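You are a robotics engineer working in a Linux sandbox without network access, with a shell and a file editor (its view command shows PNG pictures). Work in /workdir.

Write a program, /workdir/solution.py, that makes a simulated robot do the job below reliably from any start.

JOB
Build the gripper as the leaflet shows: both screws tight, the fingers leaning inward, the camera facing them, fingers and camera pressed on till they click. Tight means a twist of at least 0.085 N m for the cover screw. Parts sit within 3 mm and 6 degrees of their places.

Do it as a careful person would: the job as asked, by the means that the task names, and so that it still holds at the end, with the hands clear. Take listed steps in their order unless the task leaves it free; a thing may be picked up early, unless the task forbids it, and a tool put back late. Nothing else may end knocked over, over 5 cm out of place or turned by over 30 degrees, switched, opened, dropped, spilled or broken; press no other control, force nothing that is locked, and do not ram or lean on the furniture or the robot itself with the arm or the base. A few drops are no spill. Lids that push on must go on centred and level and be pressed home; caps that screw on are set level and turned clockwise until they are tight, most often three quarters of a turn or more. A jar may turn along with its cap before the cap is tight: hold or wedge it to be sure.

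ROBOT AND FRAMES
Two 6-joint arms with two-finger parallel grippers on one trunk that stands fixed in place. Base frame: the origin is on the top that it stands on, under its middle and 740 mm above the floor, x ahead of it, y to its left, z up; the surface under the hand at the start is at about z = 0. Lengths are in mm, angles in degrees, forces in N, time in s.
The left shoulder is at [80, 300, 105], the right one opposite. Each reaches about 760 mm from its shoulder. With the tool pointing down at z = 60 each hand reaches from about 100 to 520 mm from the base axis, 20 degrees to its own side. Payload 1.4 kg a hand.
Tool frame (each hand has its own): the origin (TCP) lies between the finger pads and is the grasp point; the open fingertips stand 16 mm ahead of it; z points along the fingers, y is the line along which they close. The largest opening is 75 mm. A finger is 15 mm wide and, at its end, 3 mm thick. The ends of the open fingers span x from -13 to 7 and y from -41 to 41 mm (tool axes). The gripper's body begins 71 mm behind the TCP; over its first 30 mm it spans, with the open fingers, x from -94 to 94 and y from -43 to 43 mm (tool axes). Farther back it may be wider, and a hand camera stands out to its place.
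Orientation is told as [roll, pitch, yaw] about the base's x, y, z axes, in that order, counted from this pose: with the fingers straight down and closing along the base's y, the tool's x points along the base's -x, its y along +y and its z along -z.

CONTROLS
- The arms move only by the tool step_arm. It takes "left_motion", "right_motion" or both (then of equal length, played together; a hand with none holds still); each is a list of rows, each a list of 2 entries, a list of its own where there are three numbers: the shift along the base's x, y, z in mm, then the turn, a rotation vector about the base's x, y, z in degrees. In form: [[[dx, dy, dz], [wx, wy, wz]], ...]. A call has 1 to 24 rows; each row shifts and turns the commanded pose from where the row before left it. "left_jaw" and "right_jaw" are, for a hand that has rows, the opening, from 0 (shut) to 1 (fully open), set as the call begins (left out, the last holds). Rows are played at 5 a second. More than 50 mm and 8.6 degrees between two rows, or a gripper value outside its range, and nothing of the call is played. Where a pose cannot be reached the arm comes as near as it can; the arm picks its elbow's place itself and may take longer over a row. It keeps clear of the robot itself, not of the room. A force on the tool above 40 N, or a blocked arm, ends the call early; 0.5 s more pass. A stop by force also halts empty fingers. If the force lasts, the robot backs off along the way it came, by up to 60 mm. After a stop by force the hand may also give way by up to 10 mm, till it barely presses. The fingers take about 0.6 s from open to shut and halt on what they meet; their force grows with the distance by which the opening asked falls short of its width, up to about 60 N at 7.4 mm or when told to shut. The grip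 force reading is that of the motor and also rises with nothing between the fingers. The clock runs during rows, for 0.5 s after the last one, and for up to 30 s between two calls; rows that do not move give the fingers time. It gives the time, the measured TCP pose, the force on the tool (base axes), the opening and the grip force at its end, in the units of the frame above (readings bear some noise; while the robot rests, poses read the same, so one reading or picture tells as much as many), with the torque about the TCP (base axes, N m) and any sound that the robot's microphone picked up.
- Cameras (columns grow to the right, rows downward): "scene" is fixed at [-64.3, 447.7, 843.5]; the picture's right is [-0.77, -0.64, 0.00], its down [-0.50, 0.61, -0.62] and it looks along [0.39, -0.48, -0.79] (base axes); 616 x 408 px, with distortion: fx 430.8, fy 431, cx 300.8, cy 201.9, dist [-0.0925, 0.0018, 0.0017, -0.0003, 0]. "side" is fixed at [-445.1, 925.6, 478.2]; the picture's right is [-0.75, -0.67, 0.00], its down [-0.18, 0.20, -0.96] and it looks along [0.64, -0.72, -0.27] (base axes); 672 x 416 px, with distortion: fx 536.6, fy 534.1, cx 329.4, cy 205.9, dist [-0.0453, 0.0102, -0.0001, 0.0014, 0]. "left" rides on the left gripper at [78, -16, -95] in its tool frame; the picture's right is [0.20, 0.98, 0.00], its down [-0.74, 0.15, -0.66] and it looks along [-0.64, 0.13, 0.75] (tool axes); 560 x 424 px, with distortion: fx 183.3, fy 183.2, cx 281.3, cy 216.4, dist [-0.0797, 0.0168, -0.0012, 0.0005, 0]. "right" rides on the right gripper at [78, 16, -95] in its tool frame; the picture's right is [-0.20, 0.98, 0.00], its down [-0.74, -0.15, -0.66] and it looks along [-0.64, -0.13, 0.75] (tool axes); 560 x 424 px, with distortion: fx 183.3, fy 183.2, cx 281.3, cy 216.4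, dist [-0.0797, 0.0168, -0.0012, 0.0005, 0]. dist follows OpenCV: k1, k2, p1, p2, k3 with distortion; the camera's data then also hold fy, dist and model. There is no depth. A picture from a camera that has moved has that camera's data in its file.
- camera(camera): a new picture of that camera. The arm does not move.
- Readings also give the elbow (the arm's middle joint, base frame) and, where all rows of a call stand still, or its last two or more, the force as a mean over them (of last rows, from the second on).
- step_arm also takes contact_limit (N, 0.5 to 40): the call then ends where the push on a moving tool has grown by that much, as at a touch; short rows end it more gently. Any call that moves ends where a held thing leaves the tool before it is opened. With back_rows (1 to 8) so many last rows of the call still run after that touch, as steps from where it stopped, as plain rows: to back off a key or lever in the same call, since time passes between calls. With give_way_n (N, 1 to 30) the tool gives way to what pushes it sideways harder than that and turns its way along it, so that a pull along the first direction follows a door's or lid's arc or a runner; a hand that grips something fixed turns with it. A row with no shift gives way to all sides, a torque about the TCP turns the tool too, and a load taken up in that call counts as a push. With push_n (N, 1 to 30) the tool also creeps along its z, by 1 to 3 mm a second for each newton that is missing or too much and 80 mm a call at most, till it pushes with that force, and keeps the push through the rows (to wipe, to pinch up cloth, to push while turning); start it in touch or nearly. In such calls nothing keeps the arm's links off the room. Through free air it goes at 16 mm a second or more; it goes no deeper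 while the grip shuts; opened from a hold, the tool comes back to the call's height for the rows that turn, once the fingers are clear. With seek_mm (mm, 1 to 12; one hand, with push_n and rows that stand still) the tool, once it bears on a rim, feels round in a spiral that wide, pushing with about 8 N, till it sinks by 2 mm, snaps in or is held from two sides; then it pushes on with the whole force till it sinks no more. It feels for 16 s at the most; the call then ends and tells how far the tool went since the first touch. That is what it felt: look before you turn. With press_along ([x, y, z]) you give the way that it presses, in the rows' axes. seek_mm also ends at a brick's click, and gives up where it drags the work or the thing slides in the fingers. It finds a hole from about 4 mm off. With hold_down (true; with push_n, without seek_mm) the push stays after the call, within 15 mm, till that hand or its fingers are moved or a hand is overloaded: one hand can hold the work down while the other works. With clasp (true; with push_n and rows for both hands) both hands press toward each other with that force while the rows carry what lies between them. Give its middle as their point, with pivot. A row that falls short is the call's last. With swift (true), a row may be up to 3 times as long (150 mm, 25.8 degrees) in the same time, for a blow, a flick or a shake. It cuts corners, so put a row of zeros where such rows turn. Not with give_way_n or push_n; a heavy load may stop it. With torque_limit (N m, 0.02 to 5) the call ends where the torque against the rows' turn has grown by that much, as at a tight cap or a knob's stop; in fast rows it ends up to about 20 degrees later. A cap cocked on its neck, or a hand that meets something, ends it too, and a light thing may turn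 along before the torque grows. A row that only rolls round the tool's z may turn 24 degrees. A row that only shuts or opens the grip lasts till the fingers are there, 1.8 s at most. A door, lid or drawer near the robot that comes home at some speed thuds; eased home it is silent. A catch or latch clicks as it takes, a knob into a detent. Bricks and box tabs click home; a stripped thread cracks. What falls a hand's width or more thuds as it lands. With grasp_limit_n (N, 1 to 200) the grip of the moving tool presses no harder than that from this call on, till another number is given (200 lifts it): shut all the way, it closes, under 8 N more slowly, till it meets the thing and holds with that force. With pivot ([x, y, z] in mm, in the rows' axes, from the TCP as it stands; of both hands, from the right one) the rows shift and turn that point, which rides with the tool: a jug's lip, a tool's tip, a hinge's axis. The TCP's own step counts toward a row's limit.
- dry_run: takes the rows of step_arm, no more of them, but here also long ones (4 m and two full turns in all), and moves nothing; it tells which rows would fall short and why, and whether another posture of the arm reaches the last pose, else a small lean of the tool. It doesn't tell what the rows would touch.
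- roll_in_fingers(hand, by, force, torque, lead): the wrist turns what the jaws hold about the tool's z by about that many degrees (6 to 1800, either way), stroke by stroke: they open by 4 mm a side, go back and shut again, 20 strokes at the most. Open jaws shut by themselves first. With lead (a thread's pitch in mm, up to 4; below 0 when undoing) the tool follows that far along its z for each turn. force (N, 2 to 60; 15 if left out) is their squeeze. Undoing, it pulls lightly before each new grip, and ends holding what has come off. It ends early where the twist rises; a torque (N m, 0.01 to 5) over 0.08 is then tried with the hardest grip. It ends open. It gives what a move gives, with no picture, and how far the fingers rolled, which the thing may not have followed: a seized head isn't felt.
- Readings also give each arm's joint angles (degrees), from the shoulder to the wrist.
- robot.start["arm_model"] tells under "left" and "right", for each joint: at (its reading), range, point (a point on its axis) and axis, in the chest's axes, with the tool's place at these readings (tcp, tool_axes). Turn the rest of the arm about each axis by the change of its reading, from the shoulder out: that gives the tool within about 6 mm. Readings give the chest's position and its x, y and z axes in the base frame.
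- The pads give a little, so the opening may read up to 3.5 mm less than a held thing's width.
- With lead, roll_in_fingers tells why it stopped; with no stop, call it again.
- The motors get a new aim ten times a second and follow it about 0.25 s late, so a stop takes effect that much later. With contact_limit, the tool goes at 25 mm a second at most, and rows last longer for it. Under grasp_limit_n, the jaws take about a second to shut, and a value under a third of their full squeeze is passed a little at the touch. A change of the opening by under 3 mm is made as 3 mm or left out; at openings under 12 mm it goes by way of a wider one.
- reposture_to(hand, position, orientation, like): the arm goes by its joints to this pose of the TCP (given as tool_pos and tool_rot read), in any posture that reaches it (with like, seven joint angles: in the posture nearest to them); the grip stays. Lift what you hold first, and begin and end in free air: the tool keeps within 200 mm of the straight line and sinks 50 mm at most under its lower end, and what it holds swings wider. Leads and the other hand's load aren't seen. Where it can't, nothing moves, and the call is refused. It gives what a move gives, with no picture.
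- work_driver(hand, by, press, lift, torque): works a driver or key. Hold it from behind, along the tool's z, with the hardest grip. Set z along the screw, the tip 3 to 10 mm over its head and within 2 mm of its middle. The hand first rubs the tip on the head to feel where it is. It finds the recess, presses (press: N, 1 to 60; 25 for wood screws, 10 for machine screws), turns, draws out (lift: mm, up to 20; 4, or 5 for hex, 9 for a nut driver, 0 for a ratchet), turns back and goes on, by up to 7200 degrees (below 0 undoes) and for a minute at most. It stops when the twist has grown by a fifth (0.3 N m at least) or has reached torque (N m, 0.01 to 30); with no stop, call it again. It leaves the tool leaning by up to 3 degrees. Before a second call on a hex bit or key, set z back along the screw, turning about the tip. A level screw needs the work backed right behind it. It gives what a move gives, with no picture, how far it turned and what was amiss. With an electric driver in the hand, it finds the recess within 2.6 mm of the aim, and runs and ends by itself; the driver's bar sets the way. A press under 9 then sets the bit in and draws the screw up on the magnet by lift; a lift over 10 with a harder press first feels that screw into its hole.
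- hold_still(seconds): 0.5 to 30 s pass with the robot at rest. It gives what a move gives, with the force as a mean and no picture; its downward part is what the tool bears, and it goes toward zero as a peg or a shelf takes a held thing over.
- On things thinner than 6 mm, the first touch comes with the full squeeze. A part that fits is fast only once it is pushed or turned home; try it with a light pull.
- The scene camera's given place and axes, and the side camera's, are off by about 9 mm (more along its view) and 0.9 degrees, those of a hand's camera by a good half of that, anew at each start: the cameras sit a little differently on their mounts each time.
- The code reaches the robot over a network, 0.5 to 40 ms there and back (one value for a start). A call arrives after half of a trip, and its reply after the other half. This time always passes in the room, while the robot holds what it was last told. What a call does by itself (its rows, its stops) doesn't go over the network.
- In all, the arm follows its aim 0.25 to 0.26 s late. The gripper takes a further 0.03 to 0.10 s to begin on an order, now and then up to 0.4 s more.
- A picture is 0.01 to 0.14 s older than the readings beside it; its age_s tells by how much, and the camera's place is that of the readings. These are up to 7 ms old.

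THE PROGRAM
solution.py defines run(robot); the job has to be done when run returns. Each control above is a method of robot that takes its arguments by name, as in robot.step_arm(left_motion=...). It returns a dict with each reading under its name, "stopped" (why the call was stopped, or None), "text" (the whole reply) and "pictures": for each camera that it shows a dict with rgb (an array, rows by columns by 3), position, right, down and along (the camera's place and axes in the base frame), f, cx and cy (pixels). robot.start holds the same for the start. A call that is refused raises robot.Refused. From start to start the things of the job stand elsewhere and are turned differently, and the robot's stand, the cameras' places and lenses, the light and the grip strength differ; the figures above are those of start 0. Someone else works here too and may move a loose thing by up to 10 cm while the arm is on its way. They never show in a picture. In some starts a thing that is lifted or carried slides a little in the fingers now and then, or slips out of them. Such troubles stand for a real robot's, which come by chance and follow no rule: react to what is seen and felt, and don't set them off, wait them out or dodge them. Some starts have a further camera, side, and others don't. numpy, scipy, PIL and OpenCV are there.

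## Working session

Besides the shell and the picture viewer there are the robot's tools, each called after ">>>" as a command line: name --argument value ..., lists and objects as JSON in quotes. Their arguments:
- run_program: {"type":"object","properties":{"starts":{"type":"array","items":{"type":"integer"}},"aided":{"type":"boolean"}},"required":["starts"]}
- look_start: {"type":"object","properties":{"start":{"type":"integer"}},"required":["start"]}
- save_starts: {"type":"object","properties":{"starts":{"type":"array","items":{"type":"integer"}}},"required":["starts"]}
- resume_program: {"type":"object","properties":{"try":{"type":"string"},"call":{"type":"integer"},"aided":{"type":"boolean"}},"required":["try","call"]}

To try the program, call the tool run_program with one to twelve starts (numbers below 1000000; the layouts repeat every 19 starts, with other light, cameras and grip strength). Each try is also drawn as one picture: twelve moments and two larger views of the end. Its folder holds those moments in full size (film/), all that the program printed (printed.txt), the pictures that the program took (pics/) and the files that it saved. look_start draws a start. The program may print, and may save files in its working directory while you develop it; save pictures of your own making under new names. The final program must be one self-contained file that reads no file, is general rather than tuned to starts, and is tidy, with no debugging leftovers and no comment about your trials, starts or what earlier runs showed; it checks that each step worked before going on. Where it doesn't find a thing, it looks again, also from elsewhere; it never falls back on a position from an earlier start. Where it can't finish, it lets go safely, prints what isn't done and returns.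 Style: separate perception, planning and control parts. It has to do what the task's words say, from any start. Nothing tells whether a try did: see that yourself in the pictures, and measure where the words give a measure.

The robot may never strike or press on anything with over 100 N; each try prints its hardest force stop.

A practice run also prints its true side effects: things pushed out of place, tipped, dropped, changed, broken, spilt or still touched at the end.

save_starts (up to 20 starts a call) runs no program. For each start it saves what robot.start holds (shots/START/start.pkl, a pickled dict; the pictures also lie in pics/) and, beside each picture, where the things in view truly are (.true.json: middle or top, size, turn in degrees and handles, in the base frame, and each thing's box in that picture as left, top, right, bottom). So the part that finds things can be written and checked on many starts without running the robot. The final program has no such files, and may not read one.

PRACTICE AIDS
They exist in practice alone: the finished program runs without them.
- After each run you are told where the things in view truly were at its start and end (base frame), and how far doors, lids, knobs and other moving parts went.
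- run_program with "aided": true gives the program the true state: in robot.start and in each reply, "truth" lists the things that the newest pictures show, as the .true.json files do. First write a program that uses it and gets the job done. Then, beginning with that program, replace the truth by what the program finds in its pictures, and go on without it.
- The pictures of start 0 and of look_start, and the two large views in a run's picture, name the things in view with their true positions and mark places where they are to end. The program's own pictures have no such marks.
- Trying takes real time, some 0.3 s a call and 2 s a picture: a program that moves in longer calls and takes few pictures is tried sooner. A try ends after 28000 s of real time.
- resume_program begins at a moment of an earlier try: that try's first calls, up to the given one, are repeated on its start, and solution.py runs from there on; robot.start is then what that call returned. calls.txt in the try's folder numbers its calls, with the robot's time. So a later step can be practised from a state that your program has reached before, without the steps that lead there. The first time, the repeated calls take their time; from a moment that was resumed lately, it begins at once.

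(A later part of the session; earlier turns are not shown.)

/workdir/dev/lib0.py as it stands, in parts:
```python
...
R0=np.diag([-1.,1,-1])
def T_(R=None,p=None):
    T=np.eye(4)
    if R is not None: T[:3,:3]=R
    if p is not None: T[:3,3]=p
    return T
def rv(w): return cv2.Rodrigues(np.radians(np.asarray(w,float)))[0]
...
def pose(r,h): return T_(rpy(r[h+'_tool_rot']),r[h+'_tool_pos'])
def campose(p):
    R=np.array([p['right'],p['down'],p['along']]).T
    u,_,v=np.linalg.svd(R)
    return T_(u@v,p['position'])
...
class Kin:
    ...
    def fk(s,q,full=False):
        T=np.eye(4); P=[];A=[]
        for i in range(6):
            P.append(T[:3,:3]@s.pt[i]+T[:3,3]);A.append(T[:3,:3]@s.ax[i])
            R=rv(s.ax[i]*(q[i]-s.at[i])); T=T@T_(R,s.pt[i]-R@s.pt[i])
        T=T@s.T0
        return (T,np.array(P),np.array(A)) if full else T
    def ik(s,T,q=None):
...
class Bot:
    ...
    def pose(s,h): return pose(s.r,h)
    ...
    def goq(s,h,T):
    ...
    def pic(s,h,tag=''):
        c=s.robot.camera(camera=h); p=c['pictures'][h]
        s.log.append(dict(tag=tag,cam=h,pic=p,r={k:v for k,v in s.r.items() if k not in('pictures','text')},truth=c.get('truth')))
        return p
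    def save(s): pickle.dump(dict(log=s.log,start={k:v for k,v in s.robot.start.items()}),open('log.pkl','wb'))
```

```bash
cd /workdir; cat $(ls -d runs/* | tail -1)/printed.txt | sed 's/, / /g'
```

```text
{'position': array([321.4 280.8 219.9]) 'right': array([-0.2016  0.9795 -0.0023]) 'down': array([0.7464 0.1551 0.6471]) 'along': array([ 0.6342  0.1287 -0.7623]) 'f': 183.3 'cx': 281.3 'cy': 216.4 'fy': 183.2 'dist': array([-0.0797  0.0168 -0.0012  0.0005  0.    ]) 'model': 'radial' 'age_s': 0.032}
{'left': array([[ 2.03230710e-01 -7.38182637e-01 -6.43260190e-01,
         7.74373531e+01],
       [ 9.79130820e-01  1.52989433e-01  1.33779937e-01,
        -1.62296180e+01],
       [-3.42015205e-04 -6.57024069e-01  7.53869522e-01,
        -9.47773488e+01],
       [ 0.00000000e+00  0.00000000e+00  0.00000000e+00,
         1.00000000e+00]]) 'right': array([[-2.03813545e-01 -7.39091427e-01 -6.42031076e-01,
         7.84000000e+01],
       [ 9.79009179e-01 -1.53174472e-01 -1.34456719e-01,
         1.56570895e+01],
       [ 1.03303682e-03 -6.55958416e-01  7.54796323e-01,
        -9.46157785e+01],
       [ 0.00000000e+00  0.00000000e+00  0.00000000e+00,
         1.00000000e+00]])}
start 0.0 [397.7 296.4 124.1] [-0.3 0.7 -0.1] [0.2 1.2 0.6] [0.4 25.4 0.0 73.8 81.5 89.7 0.4] 74.9 0.0
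zero 0.8 [397.8 296.1 124.1] [-0.3 0.7 -0.1] [0.8 0.7 0.7] [0.5 25.4 0.0 73.8 81.5 89.7 0.4] 74.9 0.0
zero 1.5 [397.8 296.1 124.1] [-0.3 0.7 -0.1] [-0.6 -0.3 -1.6] [0.5 25.4 0.0 73.8 81.5 89.7 0.4] 74.9 0.0
zero 2.2 [397.8 296.1 124.1] [-0.3 0.7 -0.1] [-0.4 -0.1 0.7] [0.5 25.4 0.0 73.8 81.5 89.7 0.4] 74.9 0.0
[1 0 0] 3.0 [397.7 296.3 124.1] [-0.3 0.7 -0.1] [-0.3 0.2 -0.5] [0.4 25.4 0.0 73.8 81.5 89.7 0.4] 74.9 0.0
[1 0 0] 3.7 [398.8 296.6 124.5] [-0.3 0.5 0.0] [-3.3 0.3 -1.8] [0.4 25.5 0.0 73.4 81.6 89.7 0.4] 74.9 0.1
[1 0 0] 4.4 [400.3 296.0 124.9] [-0.3 0.5 -0.1] [-1.8 -0.5 -1.7] [0.5 25.9 0.0 72.8 81.8 89.7 0.4] 74.9 0.0
[1 0 0] 5.2 [401.1 296.4 124.4] [-0.3 0.5 -0.1] [-1.7 0.5 -1.2] [0.4 26.0 0.0 72.7 81.7 89.7 0.4] 74.9 0.0
[1 0 0] 5.9 [402.3 295.8 124.7] [-0.3 0.4 -0.1] [-1.8 -0.8 0.0] [0.5 26.2 0.0 72.3 81.9 89.7 0.4] 74.9 0.1
[1 0 0] 6.6 [403.2 295.8 125.5] [-0.3 0.4 -0.1] [-1.4 -0.8 -0.1] [0.5 26.5 0.0 71.7 82.1 89.7 0.4] 74.9 0.1
[1 0 0] 7.3 [404.2 296.2 125.1] [-0.3 0.4 -0.1] [-1.2 0.4 -1.0] [0.5 26.7 0.0 71.6 82.1 89.7 0.4] 74.9 0.0
[1 0 0] 8.1 [405.4 295.9 125.8] [-0.3 0.4 -0.1] [-1.5 -0.6 -0.6] [0.5 27.1 0.0 70.9 82.4 89.7 0.4] 74.9 0.1
[-1 0 0] 8.8 [405.6 295.2 125.6] [-0.3 0.3 -0.2] [-1.8 0.5 -1.9] [0.6 27.1 0.0 70.9 82.4 89.7 0.4] 74.9 0.2
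[-1 0 0] 9.5 [405.2 296.0 125.3] [-0.3 0.4 -0.1] [0.1 -0.7 0.1] [0.5 27.0 0.0 71.0 82.3 89.7 0.4] 74.9 0.1
[-1 0 0] 10.3 [403.7 295.3 124.5] [-0.3 0.8 -0.2] [2.0 -0.2 -0.8] [0.6 27.0 0.0 71.4 82.4 89.7 0.4] 74.9 0.1
[-1 0 0] 11.0 [402.9 295.3 124.0] [-0.3 0.8 -0.2] [3.2 -0.1 0.2] [0.6 26.9 0.0 71.7 82.3 89.7 0.4] 74.9 0.0
[-1 0 0] 11.7 [401.5 295.8 123.0] [-0.3 1.1 -0.1] [1.4 1.7 0.5] [0.5 26.7 0.0 72.2 82.2 89.7 0.4] 74.9 0.1
[-1 0 0] 12.4 [400.6 296.7 123.4] [-0.3 0.9 0.0] [0.4 -1.0 0.9] [0.4 26.3 0.0 72.6 82.0 89.7 0.3] 74.9 0.0
[-1 0 0] 13.2 [399.0 295.9 123.5] [-0.3 1.1 -0.1] [0.7 -0.5 0.0] [0.5 26.1 0.0 73.0 82.0 89.7 0.4] 74.9 0.0
[-1 0 0] 13.9 [398.0 295.5 123.5] [-0.3 1.1 -0.2] [2.5 -0.5 1.1] [0.6 25.8 0.0 73.3 81.9 89.7 0.4] 74.9 0.1
[0 1 0] 14.6 [398.1 296.7 123.3] [-0.3 1.1 -0.1] [1.7 -0.1 0.4] [0.4 25.9 0.0 73.3 81.9 89.7 0.3] 74.9 0.0
[0 1 0] 15.4 [398.1 297.6 123.4] [-0.3 1.1 -0.1] [-1.1 0.7 -0.3] [0.3 25.9 0.0 73.3 81.9 89.7 0.2] 74.9 0.2
[0 1 0] 16.1 [397.4 298.8 123.3] [-0.3 1.1 0.0] [0.8 0.3 -0.2] [0.1 25.8 0.0 73.5 81.9 89.7 0.0] 74.9 0.0
[0 1 0] 16.8 [397.4 299.6 123.1] [-0.3 1.2 0.0] [-0.6 0.0 -0.4] [-0.1 25.8 0.0 73.5 82.0 89.7 -0.1] 74.9 0.1
[0 1 0] 17.6 [397.4 300.5 123.3] [-0.3 1.2 0.0] [0.7 -0.2 -0.9] [-0.2 25.8 0.0 73.5 81.9 89.7 -0.2] 74.9 0.1
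[0 1 0] 18.3 [397.9 301.4 123.1] [-0.3 1.1 0.0] [1.2 0.8 1.2] [-0.3 25.8 0.0 73.5 81.8 89.7 -0.3] 74.9 0.1
[0 1 0] 19.0 [397.7 302.6 123.1] [-0.3 1.1 0.0] [-0.8 -1.3 0.8] [-0.5 25.8 0.0 73.5 81.8 89.7 -0.5] 74.9 0.0
[0 1 0] 19.8 [397.7 303.5 123.3] [-0.3 1.1 0.0] [-0.5 -0.5 -0.5] [-0.7 25.8 0.0 73.5 81.8 89.7 -0.6] 74.9 0.1
[0 -1 0] 20.5 [397.6 302.8 123.3] [-0.3 1.1 0.0] [0.2 0.4 -0.9] [-0.6 25.8 0.0 73.5 81.8 89.7 -0.6] 74.9 0.3
[0 -1 0] 21.2 [397.4 301.6 123.0] [-0.3 1.1 -0.2] [-0.5 0.0 -0.1] [-0.4 25.7 0.0 73.6 81.8 89.7 -0.6] 74.9 0.0
[0 -1 0] 21.9 [397.3 301.8 122.9] [-0.3 1.0 -0.1] [2.0 -0.3 1.1] [-0.4 25.6 0.0 73.7 81.7 89.7 -0.5] 74.9 0.1
[0 -1 0] 22.7 [396.9 301.6 122.7] [-0.3 1.1 -0.1] [1.7 -0.4 0.0] [-0.4 25.6 0.0 73.9 81.7 89.7 -0.4] 74.9 0.0
[0 -1 0] 23.4 [396.4 300.6 122.7] [-0.3 1.2 -0.1] [0.8 0.8 -0.5] [-0.2 25.6 0.0 73.9 81.7 89.7 -0.3] 74.9 0.0
[0 -1 0] 24.1 [396.5 299.6 122.8] [-0.3 1.2 -0.1] [0.4 0.0 -0.1] [0.0 25.6 0.0 73.9 81.7 89.7 -0.1] 74.9 0.0
[0 -1 0] 24.9 [396.6 298.3 122.6] [-0.3 1.2 -0.1] [1.8 0.8 -0.2] [0.1 25.6 0.0 73.9 81.7 89.7 0.0] 74.9 0.0
[0 -1 0] 25.6 [396.6 297.2 122.7] [-0.3 1.2 -0.1] [0.5 -0.3 -0.3] [0.3 25.6 0.0 73.9 81.7 89.7 0.2] 74.9 0.1
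[0 0 1] 26.3 [396.7 297.2 123.0] [-0.3 1.2 -0.1] [-1.0 0.3 -2.7] [0.3 25.6 0.0 73.8 81.8 89.7 0.2] 74.9 0.0
[0 0 1] 27.1 [397.7 296.8 125.1] [-0.3 0.9 -0.1] [-0.5 0.9 -1.0] [0.4 25.6 0.0 73.2 82.0 89.7 0.2] 74.9 0.1
[0 0 1] 27.8 [397.7 297.1 125.2] [-0.3 0.8 -0.1] [0.2 0.0 -0.4] [0.3 25.6 0.0 73.2 82.0 89.7 0.2] 74.9 0.0
[0 0 1] 28.5 [397.2 296.9 125.8] [-0.3 1.0 -0.1] [-0.3 0.2 0.2] [0.3 25.6 0.0 73.2 82.2 89.7 0.2] 74.9 0.0
[0 0 1] 29.2 [397.8 296.8 126.9] [-0.3 0.8 -0.1] [-0.6 0.2 0.3] [0.4 25.6 0.0 72.9 82.3 89.7 0.2] 74.9 0.1
[0 0 1] 30.0 [398.1 297.0 128.9] [-0.3 0.7 -0.1] [-1.4 0.0 -1.6] [0.4 25.6 0.0 72.4 82.7 89.7 0.2] 74.9 0.0
[0 0 1] 30.7 [398.0 296.4 129.9] [-0.3 0.6 -0.1] [-1.1 0.6 -0.5] [0.4 25.6 0.0 72.2 82.9 89.7 0.3] 74.9 0.2
[0 0 1] 31.4 [397.6 296.4 129.9] [-0.3 0.8 -0.1] [-0.7 -0.1 -0.9] [0.4 25.6 0.0 72.2 83.0 89.7 0.3] 74.9 0.0
[0 0 -1] 32.2 [397.7 296.4 129.8] [-0.3 0.8 -0.1] [-0.8 -0.8 -1.0] [0.4 25.6 0.0 72.2 83.0 89.7 0.3] 74.9 0.1
[0 0 -1] 32.9 [398.0 296.7 129.8] [-0.3 0.7 -0.1] [1.1 0.5 0.3] [0.4 25.6 0.0 72.2 83.0 89.7 0.3] 74.9 0.1
[0 0 -1] 33.6 [398.0 296.9 129.4] [-0.3 0.7 -0.1] [-0.1 0.2 0.3] [0.3 25.6 0.0 72.3 82.9 89.7 0.3] 74.9 0.1
[0 0 -1] 34.4 [397.8 296.1 128.6] [-0.3 0.7 -0.1] [1.3 0.0 1.0] [0.5 25.6 0.0 72.5 82.7 89.7 0.3] 74.9 0.1
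[0 0 -1] 35.1 [397.8 296.5 127.8] [-0.3 0.8 -0.1] [0.8 -0.2 0.7] [0.4 25.6 0.0 72.7 82.5 89.7 0.3] 74.9 0.1
[0 0 -1] 35.8 [397.5 296.9 125.8] [-0.3 0.8 -0.1] [0.1 0.3 1.4] [0.4 25.6 0.0 73.1 82.1 89.7 0.3] 74.9 0.1
[0 0 -1] 36.5 [398.0 296.5 125.2] [-0.3 0.8 -0.1] [0.9 0.0 0.2] [0.4 25.6 0.0 73.2 82.0 89.7 0.3] 74.9 0.0
[0 0 -1] 37.3 [398.1 296.8 125.0] [-0.3 0.8 -0.1] [0.0 1.2 0.3] [0.4 25.6 0.0 73.3 81.9 89.7 0.3] 74.9 0.1
[20 0 0] 38.0 [416.2 296.5 124.2] [-0.3 0.4 -0.1] [-2.5 -0.3 -1.4] [0.4 29.9 0.0 67.0 83.5 89.7 0.3] 74.9 0.0
hold 39.5 [416.6 296.8 124.2] [-0.3 0.3 -0.1] [-1.9 0.7 -0.7] [0.4 29.9 0.0 67.0 83.5 89.7 0.3] 74.9 0.0
[-20 0 0] 40.3 [398.0 296.4 121.6] [-0.3 1.1 -0.1] [2.7 -0.6 1.7] [0.4 25.8 0.0 73.9 81.4 89.7 0.3] 74.9 0.0
hold 41.8 [397.6 296.7 121.5] [-0.3 1.2 -0.1] [1.5 0.2 0.6] [0.4 25.8 0.0 73.9 81.5 89.7 0.3] 74.9 0.0
[0 20 0] 42.5 [397.0 316.5 121.2] [-0.3 1.3 0.0] [-1.9 0.2 -1.2] [-2.6 25.8 0.0 73.9 81.6 89.7 -2.6] 74.9 0.0
hold 44.0 [397.3 316.5 121.3] [-0.3 1.2 0.0] [0.6 -0.1 0.4] [-2.6 25.8 0.0 73.9 81.5 89.7 -2.6] 74.9 0.1
[0 -20 0] 44.8 [396.9 299.1 122.5] [-0.3 1.0 -0.1] [1.2 -0.4 0.4] [0.0 25.5 0.0 74.1 81.5 89.7 0.0] 74.9 0.0
hold 46.3 [396.8 299.0 122.4] [-0.3 1.1 -0.1] [0.9 -0.7 0.7] [0.0 25.5 0.0 74.1 81.5 89.7 -0.1] 74.9 0.0
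[0 0 20] 47.0 [396.3 300.1 143.0] [-0.3 0.6 0.1] [-3.2 0.4 -2.4] [-0.1 25.6 0.0 69.2 85.9 89.7 -0.1] 74.9 0.1
hold 48.5 [396.8 299.1 143.9] [-0.3 0.5 -0.1] [-2.3 1.0 -0.7] [0.0 25.5 0.0 69.0 85.9 89.7 0.0] 74.9 0.1
[0 0 -20] 49.3 [396.7 298.3 122.5] [-0.3 1.1 -0.1] [1.8 0.3 0.3] [0.2 25.5 0.0 74.0 81.6 89.7 0.1] 74.9 0.1
hold 50.8 [396.4 298.4 122.4] [-0.3 1.2 -0.1] [1.1 -0.9 0.7] [0.2 25.5 0.0 74.0 81.6 89.7 0.1] 74.9 0.0
0.5 51.7 [396.7 298.5 122.8] [-0.3 1.1 -0.1] [1.7 -0.3 0.7] [0.1 25.5 0.0 74.0 81.6 89.7 0.0] 38.0 0.0
0.2 52.7 [396.5 297.3 122.6] [-0.2 1.1 -0.1] [1.1 0.5 0.0] [0.3 25.5 0.0 74.0 81.6 89.8 0.2] 14.8 0.1
0.1 53.6 [396.0 297.5 122.4] [-0.2 0.9 -0.1] [-0.2 0.6 -0.4] [0.3 25.2 0.0 74.5 81.3 89.8 0.2] 8.0 0.1
0 54.6 [396.9 296.9 124.6] [-0.2 0.6 -0.1] [2.0 0.3 0.1] [0.4 25.1 0.0 74.1 81.5 89.8 0.3] 0.0 45.9
1 55.8 [396.6 297.3 124.4] [-0.2 0.8 0.0] [0.7 0.0 0.5] [0.3 25.2 0.0 74.0 81.6 89.8 0.3] 74.9 0.2
left hand would fall short: row 1 (row 1: joint 4 at its end (1 is at the shoulder); short by 172.0 mm and 0.0 degrees; no clear posture reaches the last pose from here)
```

```bash
cd /workdir/dev; cat >> lib0.py <<'E'

def project(pic,Pc):
    x=Pc[...,0]/Pc[...,2]; y=Pc[...,1]/Pc[...,2]; k1,k2,p1,p2,k3=pic['dist']
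    r2=x*x+y*y; d=1+r2*(k1+r2*(k2+r2*k3))
    return np.stack([pic['f']*(x*d+2*p1*x*y+p2*(r2+2*x*x))+pic['cx'],pic['fy']*(y*d+p1*(r2+2*y*y)+2*p2*x*y)+pic['cy']],-1)
def tp(T,P): return np.asarray(P,float)@T[:3,:3].T+T[:3,3]
def toolR(yaw,pitch,roll=0): return rv([0,0,yaw])@rv([0,-pitch,0])@rv([roll,0,0])@R0
def hand_spheres(h):
    S=[[-3,0,10,9],[-3,0,-5,14],[-10,0,-25,24],[-20,0,-50,38],[78,-16 if h=='left' else 16,-105,28],[30,0,-130,20]]
    for y in(-25,25):
        for x in(-65,-20): S.append([x,y,-90,35])
    S+=[[-44,0,-140,40],[-44,0,-190,50],[-80,0,-170,45]]
    return np.array(S,float)
def clearance(b,h,q,things):
    T,P,A=b.kin[h].fk(q,True); S=hand_spheres(h); C=tp(T,S[:,:3]); r=S[:,3]
    C=np.vstack([C,[P[2]+(P[3]-P[2])*t for t in(0,.25,.5,.75,1)]]); r=np.r_[r,[45]*5]
    best=(C[:,2]-r).min()
    for t in things:
        L=(C-t['centre'])@rv([0,0,t['yaw']])
        if t['name']=='leaflet':
            n=np.array([0,-.866,.5]); d=L@n
            d=np.where(np.abs(L[:,0])<260,np.maximum(d,L[:,2]-170),100)
        else: d=np.linalg.norm(np.maximum(np.abs(L)-np.array(t['size'])/2,0),axis=1)
        best=min(best,(d-r).min())
    best=min(best,(np.hypot(C[:,0],C[:,1])-r-70).min(),(C[:,1]+560-r).min())
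    return best
def path_ok(b,h,qa,qb,things,m):
    n=int(np.abs(qa-qb).max()/3)+1
    return all(clearance(b,h,qa+(qb-qa)*i/n,things)>m for i in range(1,n+1))
def travel(b,h,q1,things,m=12):
    K=b.kin[h]; q0=b.q(h)
    def up(q,k): q=q.copy(); q[1]-=k; q[2]-=k*.3; q[3]+=0; return np.clip(q,K.rng[:,0]+3,K.rng[:,1]-3)
    for k in (0,8,16,25,35,50):
        W=[q0,q1] if k==0 else [q0,up(q0,k),up(q1,k),q1]
        if all(path_ok(b,h,a,c,things,m) for a,c in zip(W,W[1:])): break
    else: print('no path'); return False
    Ts=[b.pose(h)]
    for a,c in zip(W,W[1:]):
        n=int(np.abs(c-a).max()/4)+1
        Ts+=[K.fk(a+(c-a)*i/n) for i in range(1,n+1)]
    Ts[0]=b.cmd[h]
    rows=[x for a,c in zip(Ts,Ts[1:]) for x in b.rows(a,c,45)]+[[[0,0,0],[0,0,0]]]*2
    while rows:
        b.r=b.robot.step_arm(**{h+'_motion':rows[:24]}); rows=rows[24:]
        if b.r['stopped']: print('STOP',b.r['stopped']); b.cmd[h]=b.pose(h); return False
    b.cmd[h]=Ts[-1]
    return True
def views(b,h,P,things,n,dist=(90,170),N=600,rng=np.random.default_rng(0),m=18,pitch=(-10,50),flt=None):
    K=b.kin[h]; out=[]; P=np.array(P,float)
    az0=np.degrees(np.arctan2(P[1]-K.pt[0][1],P[0]-K.pt[0][0]))
    for i in range(N):
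        R=toolR(az0+rng.uniform(-115,115),rng.uniform(*pitch),rng.uniform(-25,25))
        d=np.array([rng.uniform(-.8,.8),rng.uniform(-.75,-.2),1]); d/=np.linalg.norm(d); D=rng.uniform(*dist)
        T=T_(R,P-R@tp(b.X[h],d*D))
        q,mg=K.ik(T,K.at+[(1 if h=='right' else -1)*az0,0,0,-20,0,0])
        if mg<3 or clearance(b,h,q,things)<m: continue
        v=tp(T,b.X[h][:3,3])-P
        if flt and not flt(v/D): continue
        out.append((q,v/D,D))
    sel=[]
    while out and len(sel)<n:
        sc=[(min([np.linalg.norm(o[1]-s[1]) for s in sel]) if sel else 0)-o[2]/300 for o in out]
        sel.append(out.pop(int(np.argmax(sc))))
    sel.sort(key=lambda s:s[0][5])
    return [s[0] for s in sel]
def all_things(robot,extra=()):
    return list(robot.start['truth'])+list(extra)
E
python3 - <<'E'
import sys; sys.path.insert(0,'/workdir/dev')
from lib0 import *
def back(pic,uv,z):
    K=np.array([[pic['f'],0,pic['cx']],[0,pic['fy'],pic['cy']],[0,0,1]])
    x=cv2.undistortPoints(np.array([[uv]],float),K,np.array(pic['dist'],float))[0,0]
    T=campose(pic); d=T[:3,:3]@[x[0],x[1],1]; return T[:3,3]+d*(z-T[2,3])/d[2]
d=pickle.load(open('/workdir/shots/5/start.pkl','rb'))['pictures']['scene']
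for uv in [(245,152),(322,147),(325,202),(247,207)]: print(back(d,uv,8))
for uv in [(188,96),(377,92)]: print(back(d,uv,0))
d=pickle.load(open('/workdir/shots/0/start.pkl','rb'))['pictures']['scene']
for uv in [(80+660/4,20+825/4),(80+810/4,20+945/4),(80+985/4,20+770/4),(80+822/4,20+475/4)]: print(back(d,uv,8))
print(back(d,(80+628/4,20+68/4),266),back(d,(80+45/4,20+425/4),266))
E
```

```text
[458.42033927 198.86843576   8.        ]
[462.2969413   30.60977317   8.        ]
[339.33618818  30.79750479   8.        ]
[335.83079571 197.07893082   8.        ]
[600.33843272 326.68622016   0.        ]
[ 590.5413422  -101.58142244    0.        ]
[408.78043923  80.26699698   8.        ]
[286.41464726  85.92895217   8.        ]
[284.96419385 -74.11250455   8.        ]
[ 529.1413518  -206.63497522    8.        ]
[ 681.46872899 -207.86787556  266.        ] [680.04024285 216.21164771 266.        ]
```

```bash
cd /workdir; cat > solution.py <<'E'
import sys; sys.path.insert(0,'/workdir/dev')
from lib0 import *
def run(robot):
    b=Bot(robot)
    H=dict(name='housing',centre=[398,114,25],size=[125,165,60],yaw=0)
    L=dict(name='leaflet',centre=[665,112,133],size=[420,150,266],yaw=-91)
    extra=[H,L,dict(name='bin',centre=[655,490,63],size=[235,320,125],yaw=0)]
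    things=all_things(robot,extra)
    # right arm first, the left one stays clear
    b.goq('left',T_(toolR(20,20),[300,420,220])); b.cmd['left']=b.pose('left')
    def shoot(h,P,tag,n,**k):
        V=views(b,h,P,things,n,**k); print(tag,h,len(V))
        for q in V:
            if travel(b,h,q,things): b.pic(h,tag)
    shoot('right',[398,114,45],'housing',8,dist=(110,220),N=1500)
    for t in robot.start['truth']:
        if t['centre'][1]<0 and t['name'] not in('filament spool','tool holder'):
            shoot('right',t['centre'],t['name'],7,dist=(70,160))
    travel(b,'right',b.kin['right'].at+[-20,-20,0,-10,0,0],things)
    shoot('left',[398,114,45],'housing',14,dist=(90,190),N=1500)
    for t in robot.start['truth']:
        if t['centre'][1]>=40 and t['name'] not in('filament spool','tool holder','parts bin','leaflet'):
            shoot('left',t['centre'],t['name'],7,dist=(70,160))
    b.save()
E
```

```text
(no output)
```

>>> run_program --starts '[5]' --aided true

```text
start 5: the program ran to its end; ended at 484 s after 222 calls; force stops 0; side effects: none; picture: runs/005_start5/film.png
truly, at the start (base frame, mm): gripper motor middle [513.0, 58.0, 19.0], turned -103.0 degrees; drive pinion middle [516.0, 225.0, 5.0], turned 94.0 degrees; toothed slide middle [207.0, 246.0, 14.0], turned -34.0 degrees; toothed slide middle [466.0, 228.0, 14.0], turned -83.0 degrees; slotted cover middle [458.0, 448.0, 8.0], turned 86.0 degrees; fingertip middle [547.0, -190.0, 12.0], turned -90.0 degrees; fingertip middle [298.0, -24.0, 12.0], turned 150.0 degrees; camera post middle [438.0, -99.0, 47.0], turned -88.0 degrees; cover screw middle [255.0, -34.0, 9.0], turned 178.0 degrees; cover screw middle [522.0, 158.0, 9.0], turned 130.0 degrees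; gripper finger middle [191.0, 4.0, 30.0], turned -113.0 degrees; gripper finger middle [281.0, -192.0, 30.0], turned 98.0 degrees; wrist camera middle [401.0, -229.0, 17.0], turned -139.0 degrees; t-handle hex key middle [440.0, -146.0, 57.0], turned -88.0 degrees; tool holder middle [438.0, -84.0, 13.0], turned -88.0 degrees; filament spool middle [665.0, -350.0, 31.0], turned -71.0 degrees
truly, at the end (base frame, mm): gripper motor middle [513.0, 58.0, 19.0], turned -103.0 degrees; drive pinion middle [516.0, 225.0, 5.0], turned 94.0 degrees; toothed slide middle [207.0, 246.0, 14.0], turned -34.0 degrees; toothed slide middle [466.0, 228.0, 14.0], turned -83.0 degrees; slotted cover middle [458.0, 448.0, 8.0], turned 86.0 degrees; fingertip middle [547.0, -190.0, 12.0], turned -90.0 degrees; fingertip middle [298.0, -24.0, 12.0], turned 150.0 degrees; camera post middle [438.0, -98.0, 47.0], turned -88.0 degrees; cover screw middle [255.0, -34.0, 9.0], turned 178.0 degrees; gripper finger middle [191.0, 4.0, 30.0], turned -113.0 degrees; gripper finger middle [281.0, -192.0, 30.0], turned 98.0 degrees; wrist camera middle [401.0, -229.0, 17.0], turned -139.0 degrees; t-handle hex key middle [436.0, -145.0, 57.0], turned 135.0 degrees; leaflet middle [677.0, 116.0, 133.0], turned -91.0 degrees; parts bin middle [655.0, 470.0, 63.0], turned -90.0 degrees; filament spool middle [665.0, -350.0, 31.0], turned -71.0 degrees
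housing right 8
fingertip right 7
fingertip right 7
camera post right 7
cover screw right 7
gripper finger right 7
wrist camera right 7
t-handle hex key right 7
housing left 14
gripper motor left 7
drive pinion left 7
toothed slide left 7
toothed slide left 7
no path
no path
no path
no path
no path
slotted cover left 7
no path
no path
no path
no path
no path
no path
no path
cover screw left 7
no path
no path
no path
no path
no path
no path
no path
```

```bash
cd /workdir; cat $(ls -d runs/* | tail -1)/printed.txt | sed 's/, / /g'
```

```text
housing right 8
fingertip right 7
fingertip right 7
camera post right 7
cover screw right 7
gripper finger right 7
wrist camera right 7
t-handle hex key right 7
housing left 14
gripper motor left 7
drive pinion left 7
toothed slide left 7
toothed slide left 7
no path
no path
no path
no path
no path
slotted cover left 7
no path
no path
no path
no path
no path
no path
no path
cover screw left 7
no path
no path
no path
no path
no path
no path
no path
```

```bash
cd /workdir/dev; cat > mont.py <<'E'
import sys
from lib0 import *
def montage(ims,cols,out='/tmp/a.png'):
    h=max(i.shape[0] for i in ims); w=max(i.shape[1] for i in ims); rows=-(-len(ims)//cols)
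    W=np.zeros((rows*h,cols*w,3),np.uint8)
    for k,i in enumerate(ims): W[k//cols*h:k//cols*h+i.shape[0],k%cols*w:k%cols*w+i.shape[1]]=i
    cv2.imwrite(out,W[...,::-1])
def upright(pic,P,half,size,T=None,gain=1.):
    "virtual level camera aimed at P"
    T=campose(pic) if T is None else T
    z=np.array(P,float)-T[:3,3]; D=np.linalg.norm(z); z/=D; x=np.cross(z,[0,0,1]); x/=np.linalg.norm(x); y=np.cross(z,x)
    g=(np.arange(size)-size/2+.5)/(size/2)*half/D
    d=z+g[None,:,None]*x+g[:,None,None]*y
    uv=project(pic,d@T[:3,:3]).astype(np.float32)
    im=cv2.remap(pic['rgb'],uv[...,0],uv[...,1],cv2.INTER_LANCZOS4)
    if gain!=1: im=(255*(im/255.)**(1/gain)).astype(np.uint8)
    return im
if __name__=='__main__':
    run,tag,half,size,cols=sys.argv[1],sys.argv[2],float(sys.argv[3]),int(sys.argv[4]),int(sys.argv[5])
    gain=float(sys.argv[6]) if len(sys.argv)>6 else 1
    D=pickle.load(open(f'/workdir/runs/{run}/log.pkl','rb')); ims=[]
    for i,e in enumerate(D['log']):
        if e['tag'] not in tag.split(','): continue
        T=campose(e['pic'])
        if e['tag']=='housing': P=[398,114,35]
        else:
            c=[t['centre'] for t in D['start']['truth'] if t['name']==e['tag']]
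            P=min(c,key=lambda p:np.linalg.norm(p-T[:3,3]))
        im=upright(e['pic'],P,half,size,gain=gain).copy()
        cv2.putText(im,f"{i} d{np.linalg.norm(P-T[:3,3]):.0f}",(3,14),0,.5,(255,255,0),1); ims.append(im)
    montage(ims,cols)
E
python3 mont.py 005_start5 housing 85 380 5
```

```text
(no output)
```

View /tmp/a.png

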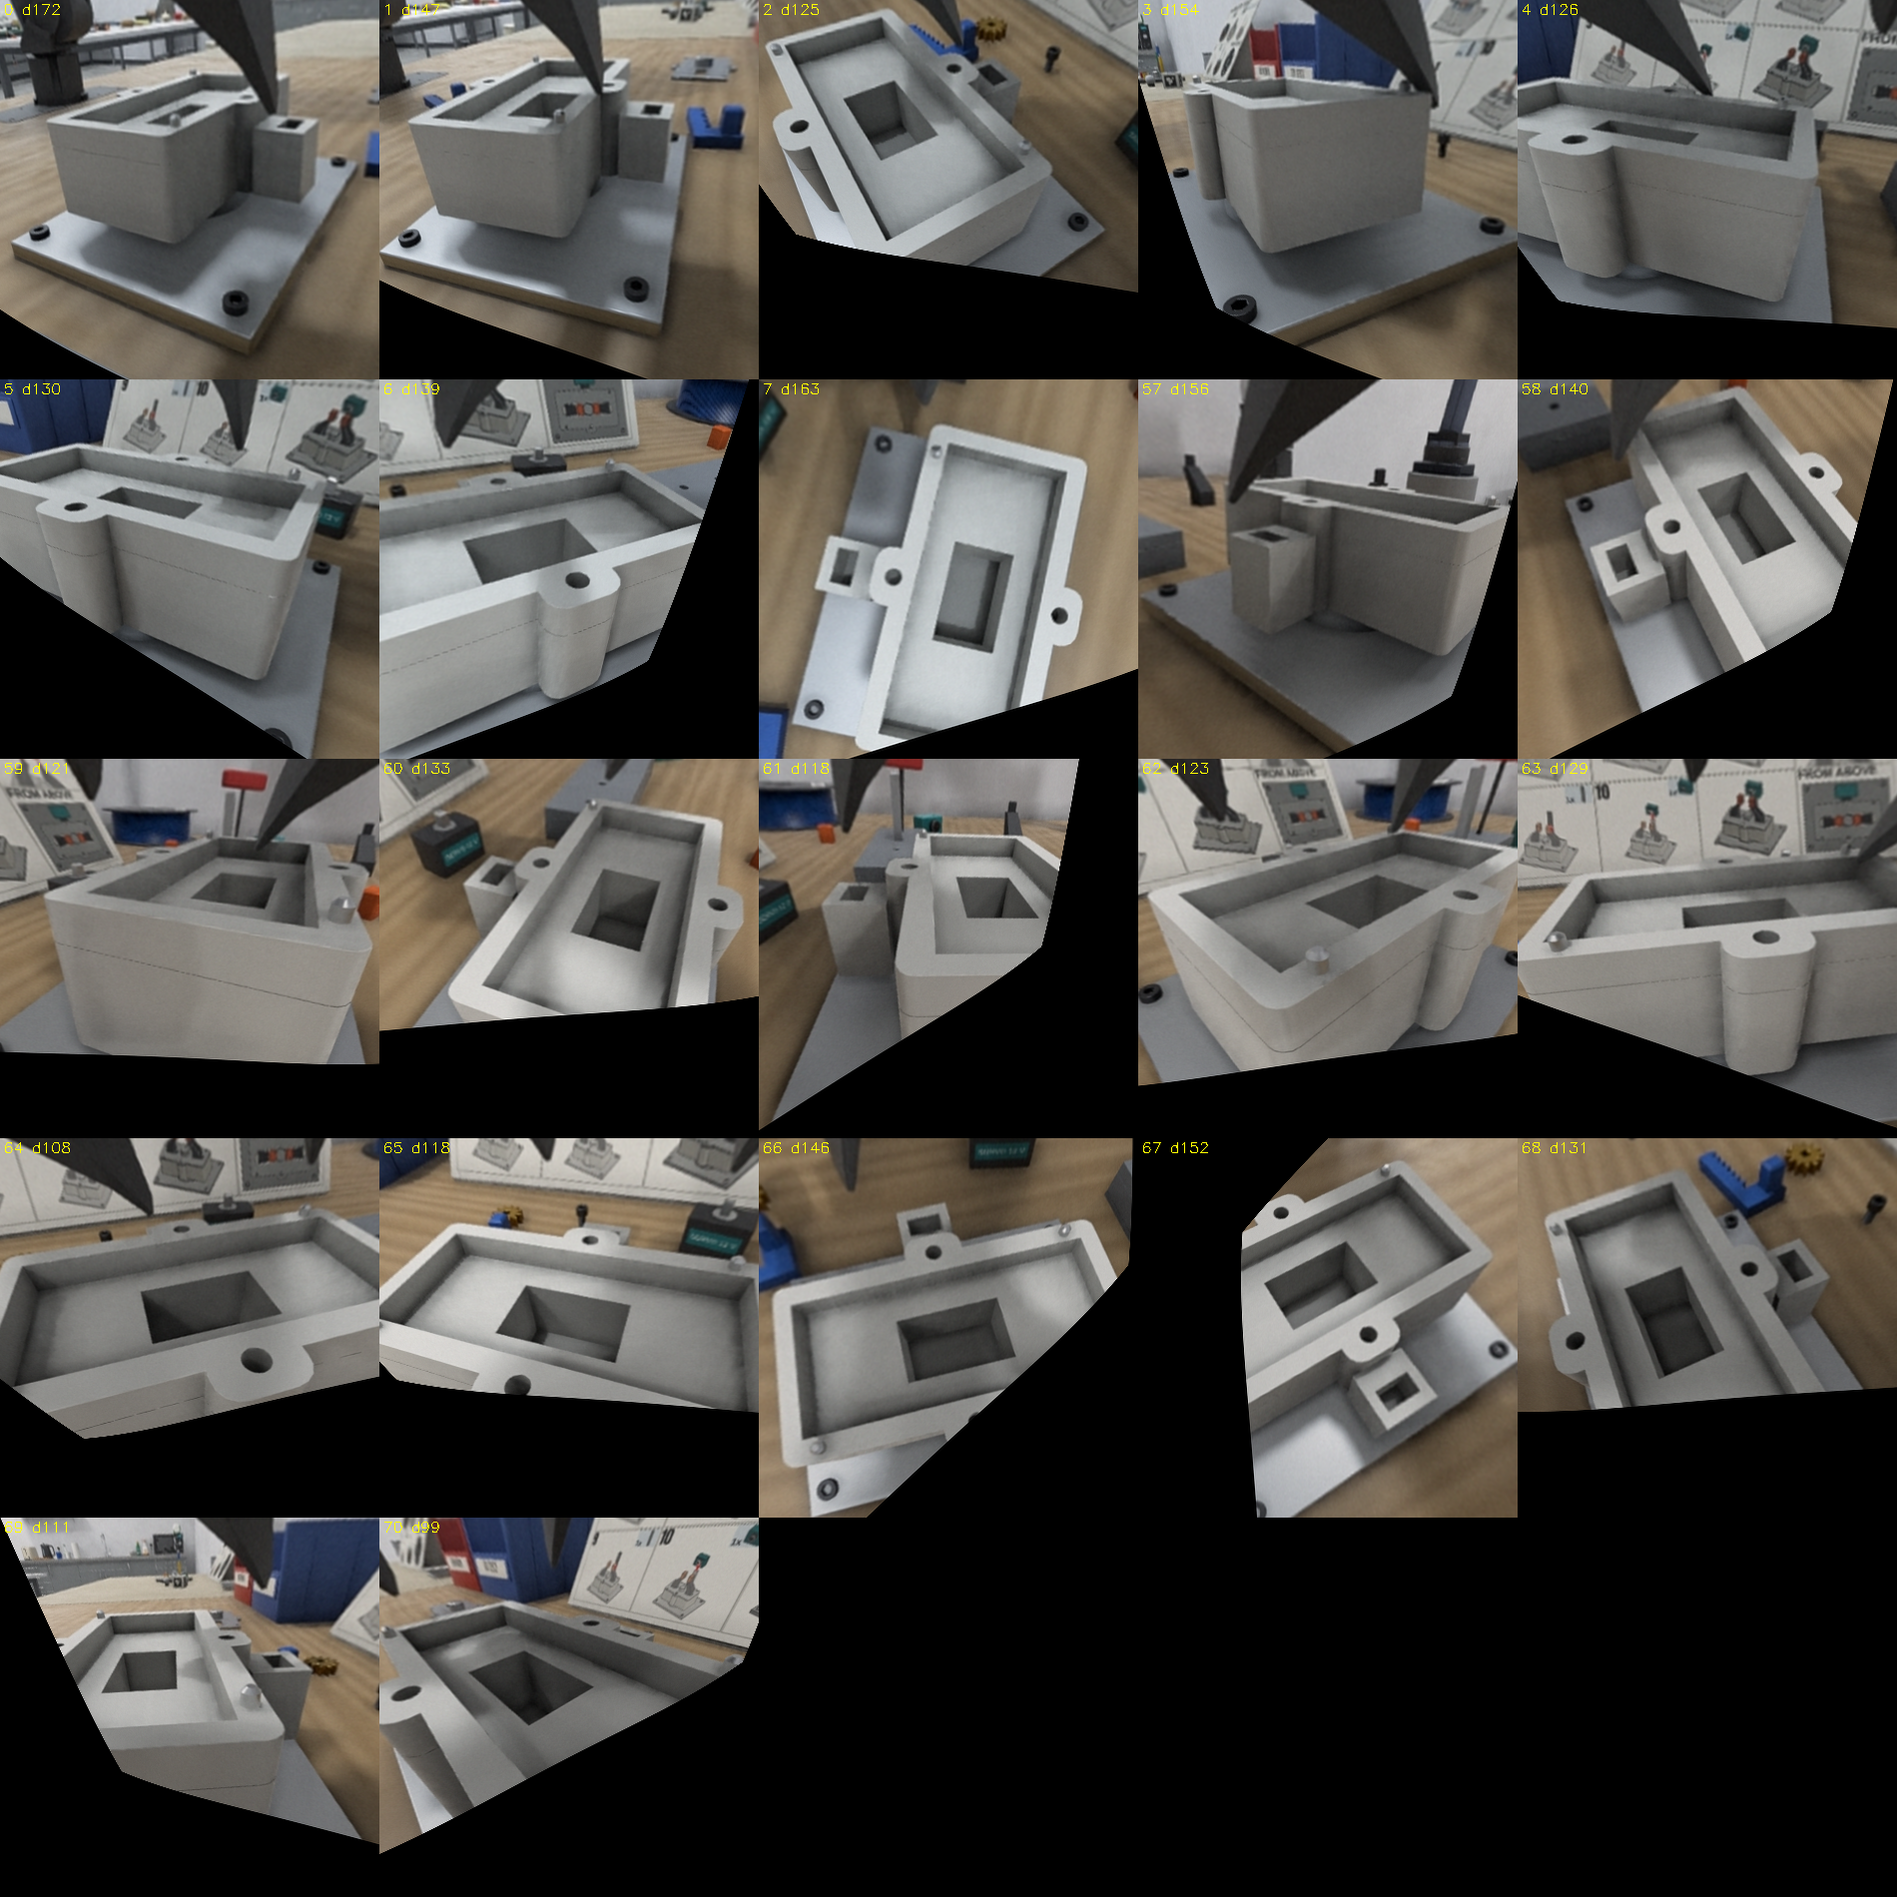

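```bash
cd /workdir/dev; python3 mont.py 005_start5 "gripper motor,drive pinion,toothed slide" 38 270 7 1.3; cp /tmp/a.png /tmp/b.png; python3 mont.py 005_start5 "gripper finger,wrist camera,fingertip,cover screw" 38 270 7 1.5
```

```text
(no output)
```

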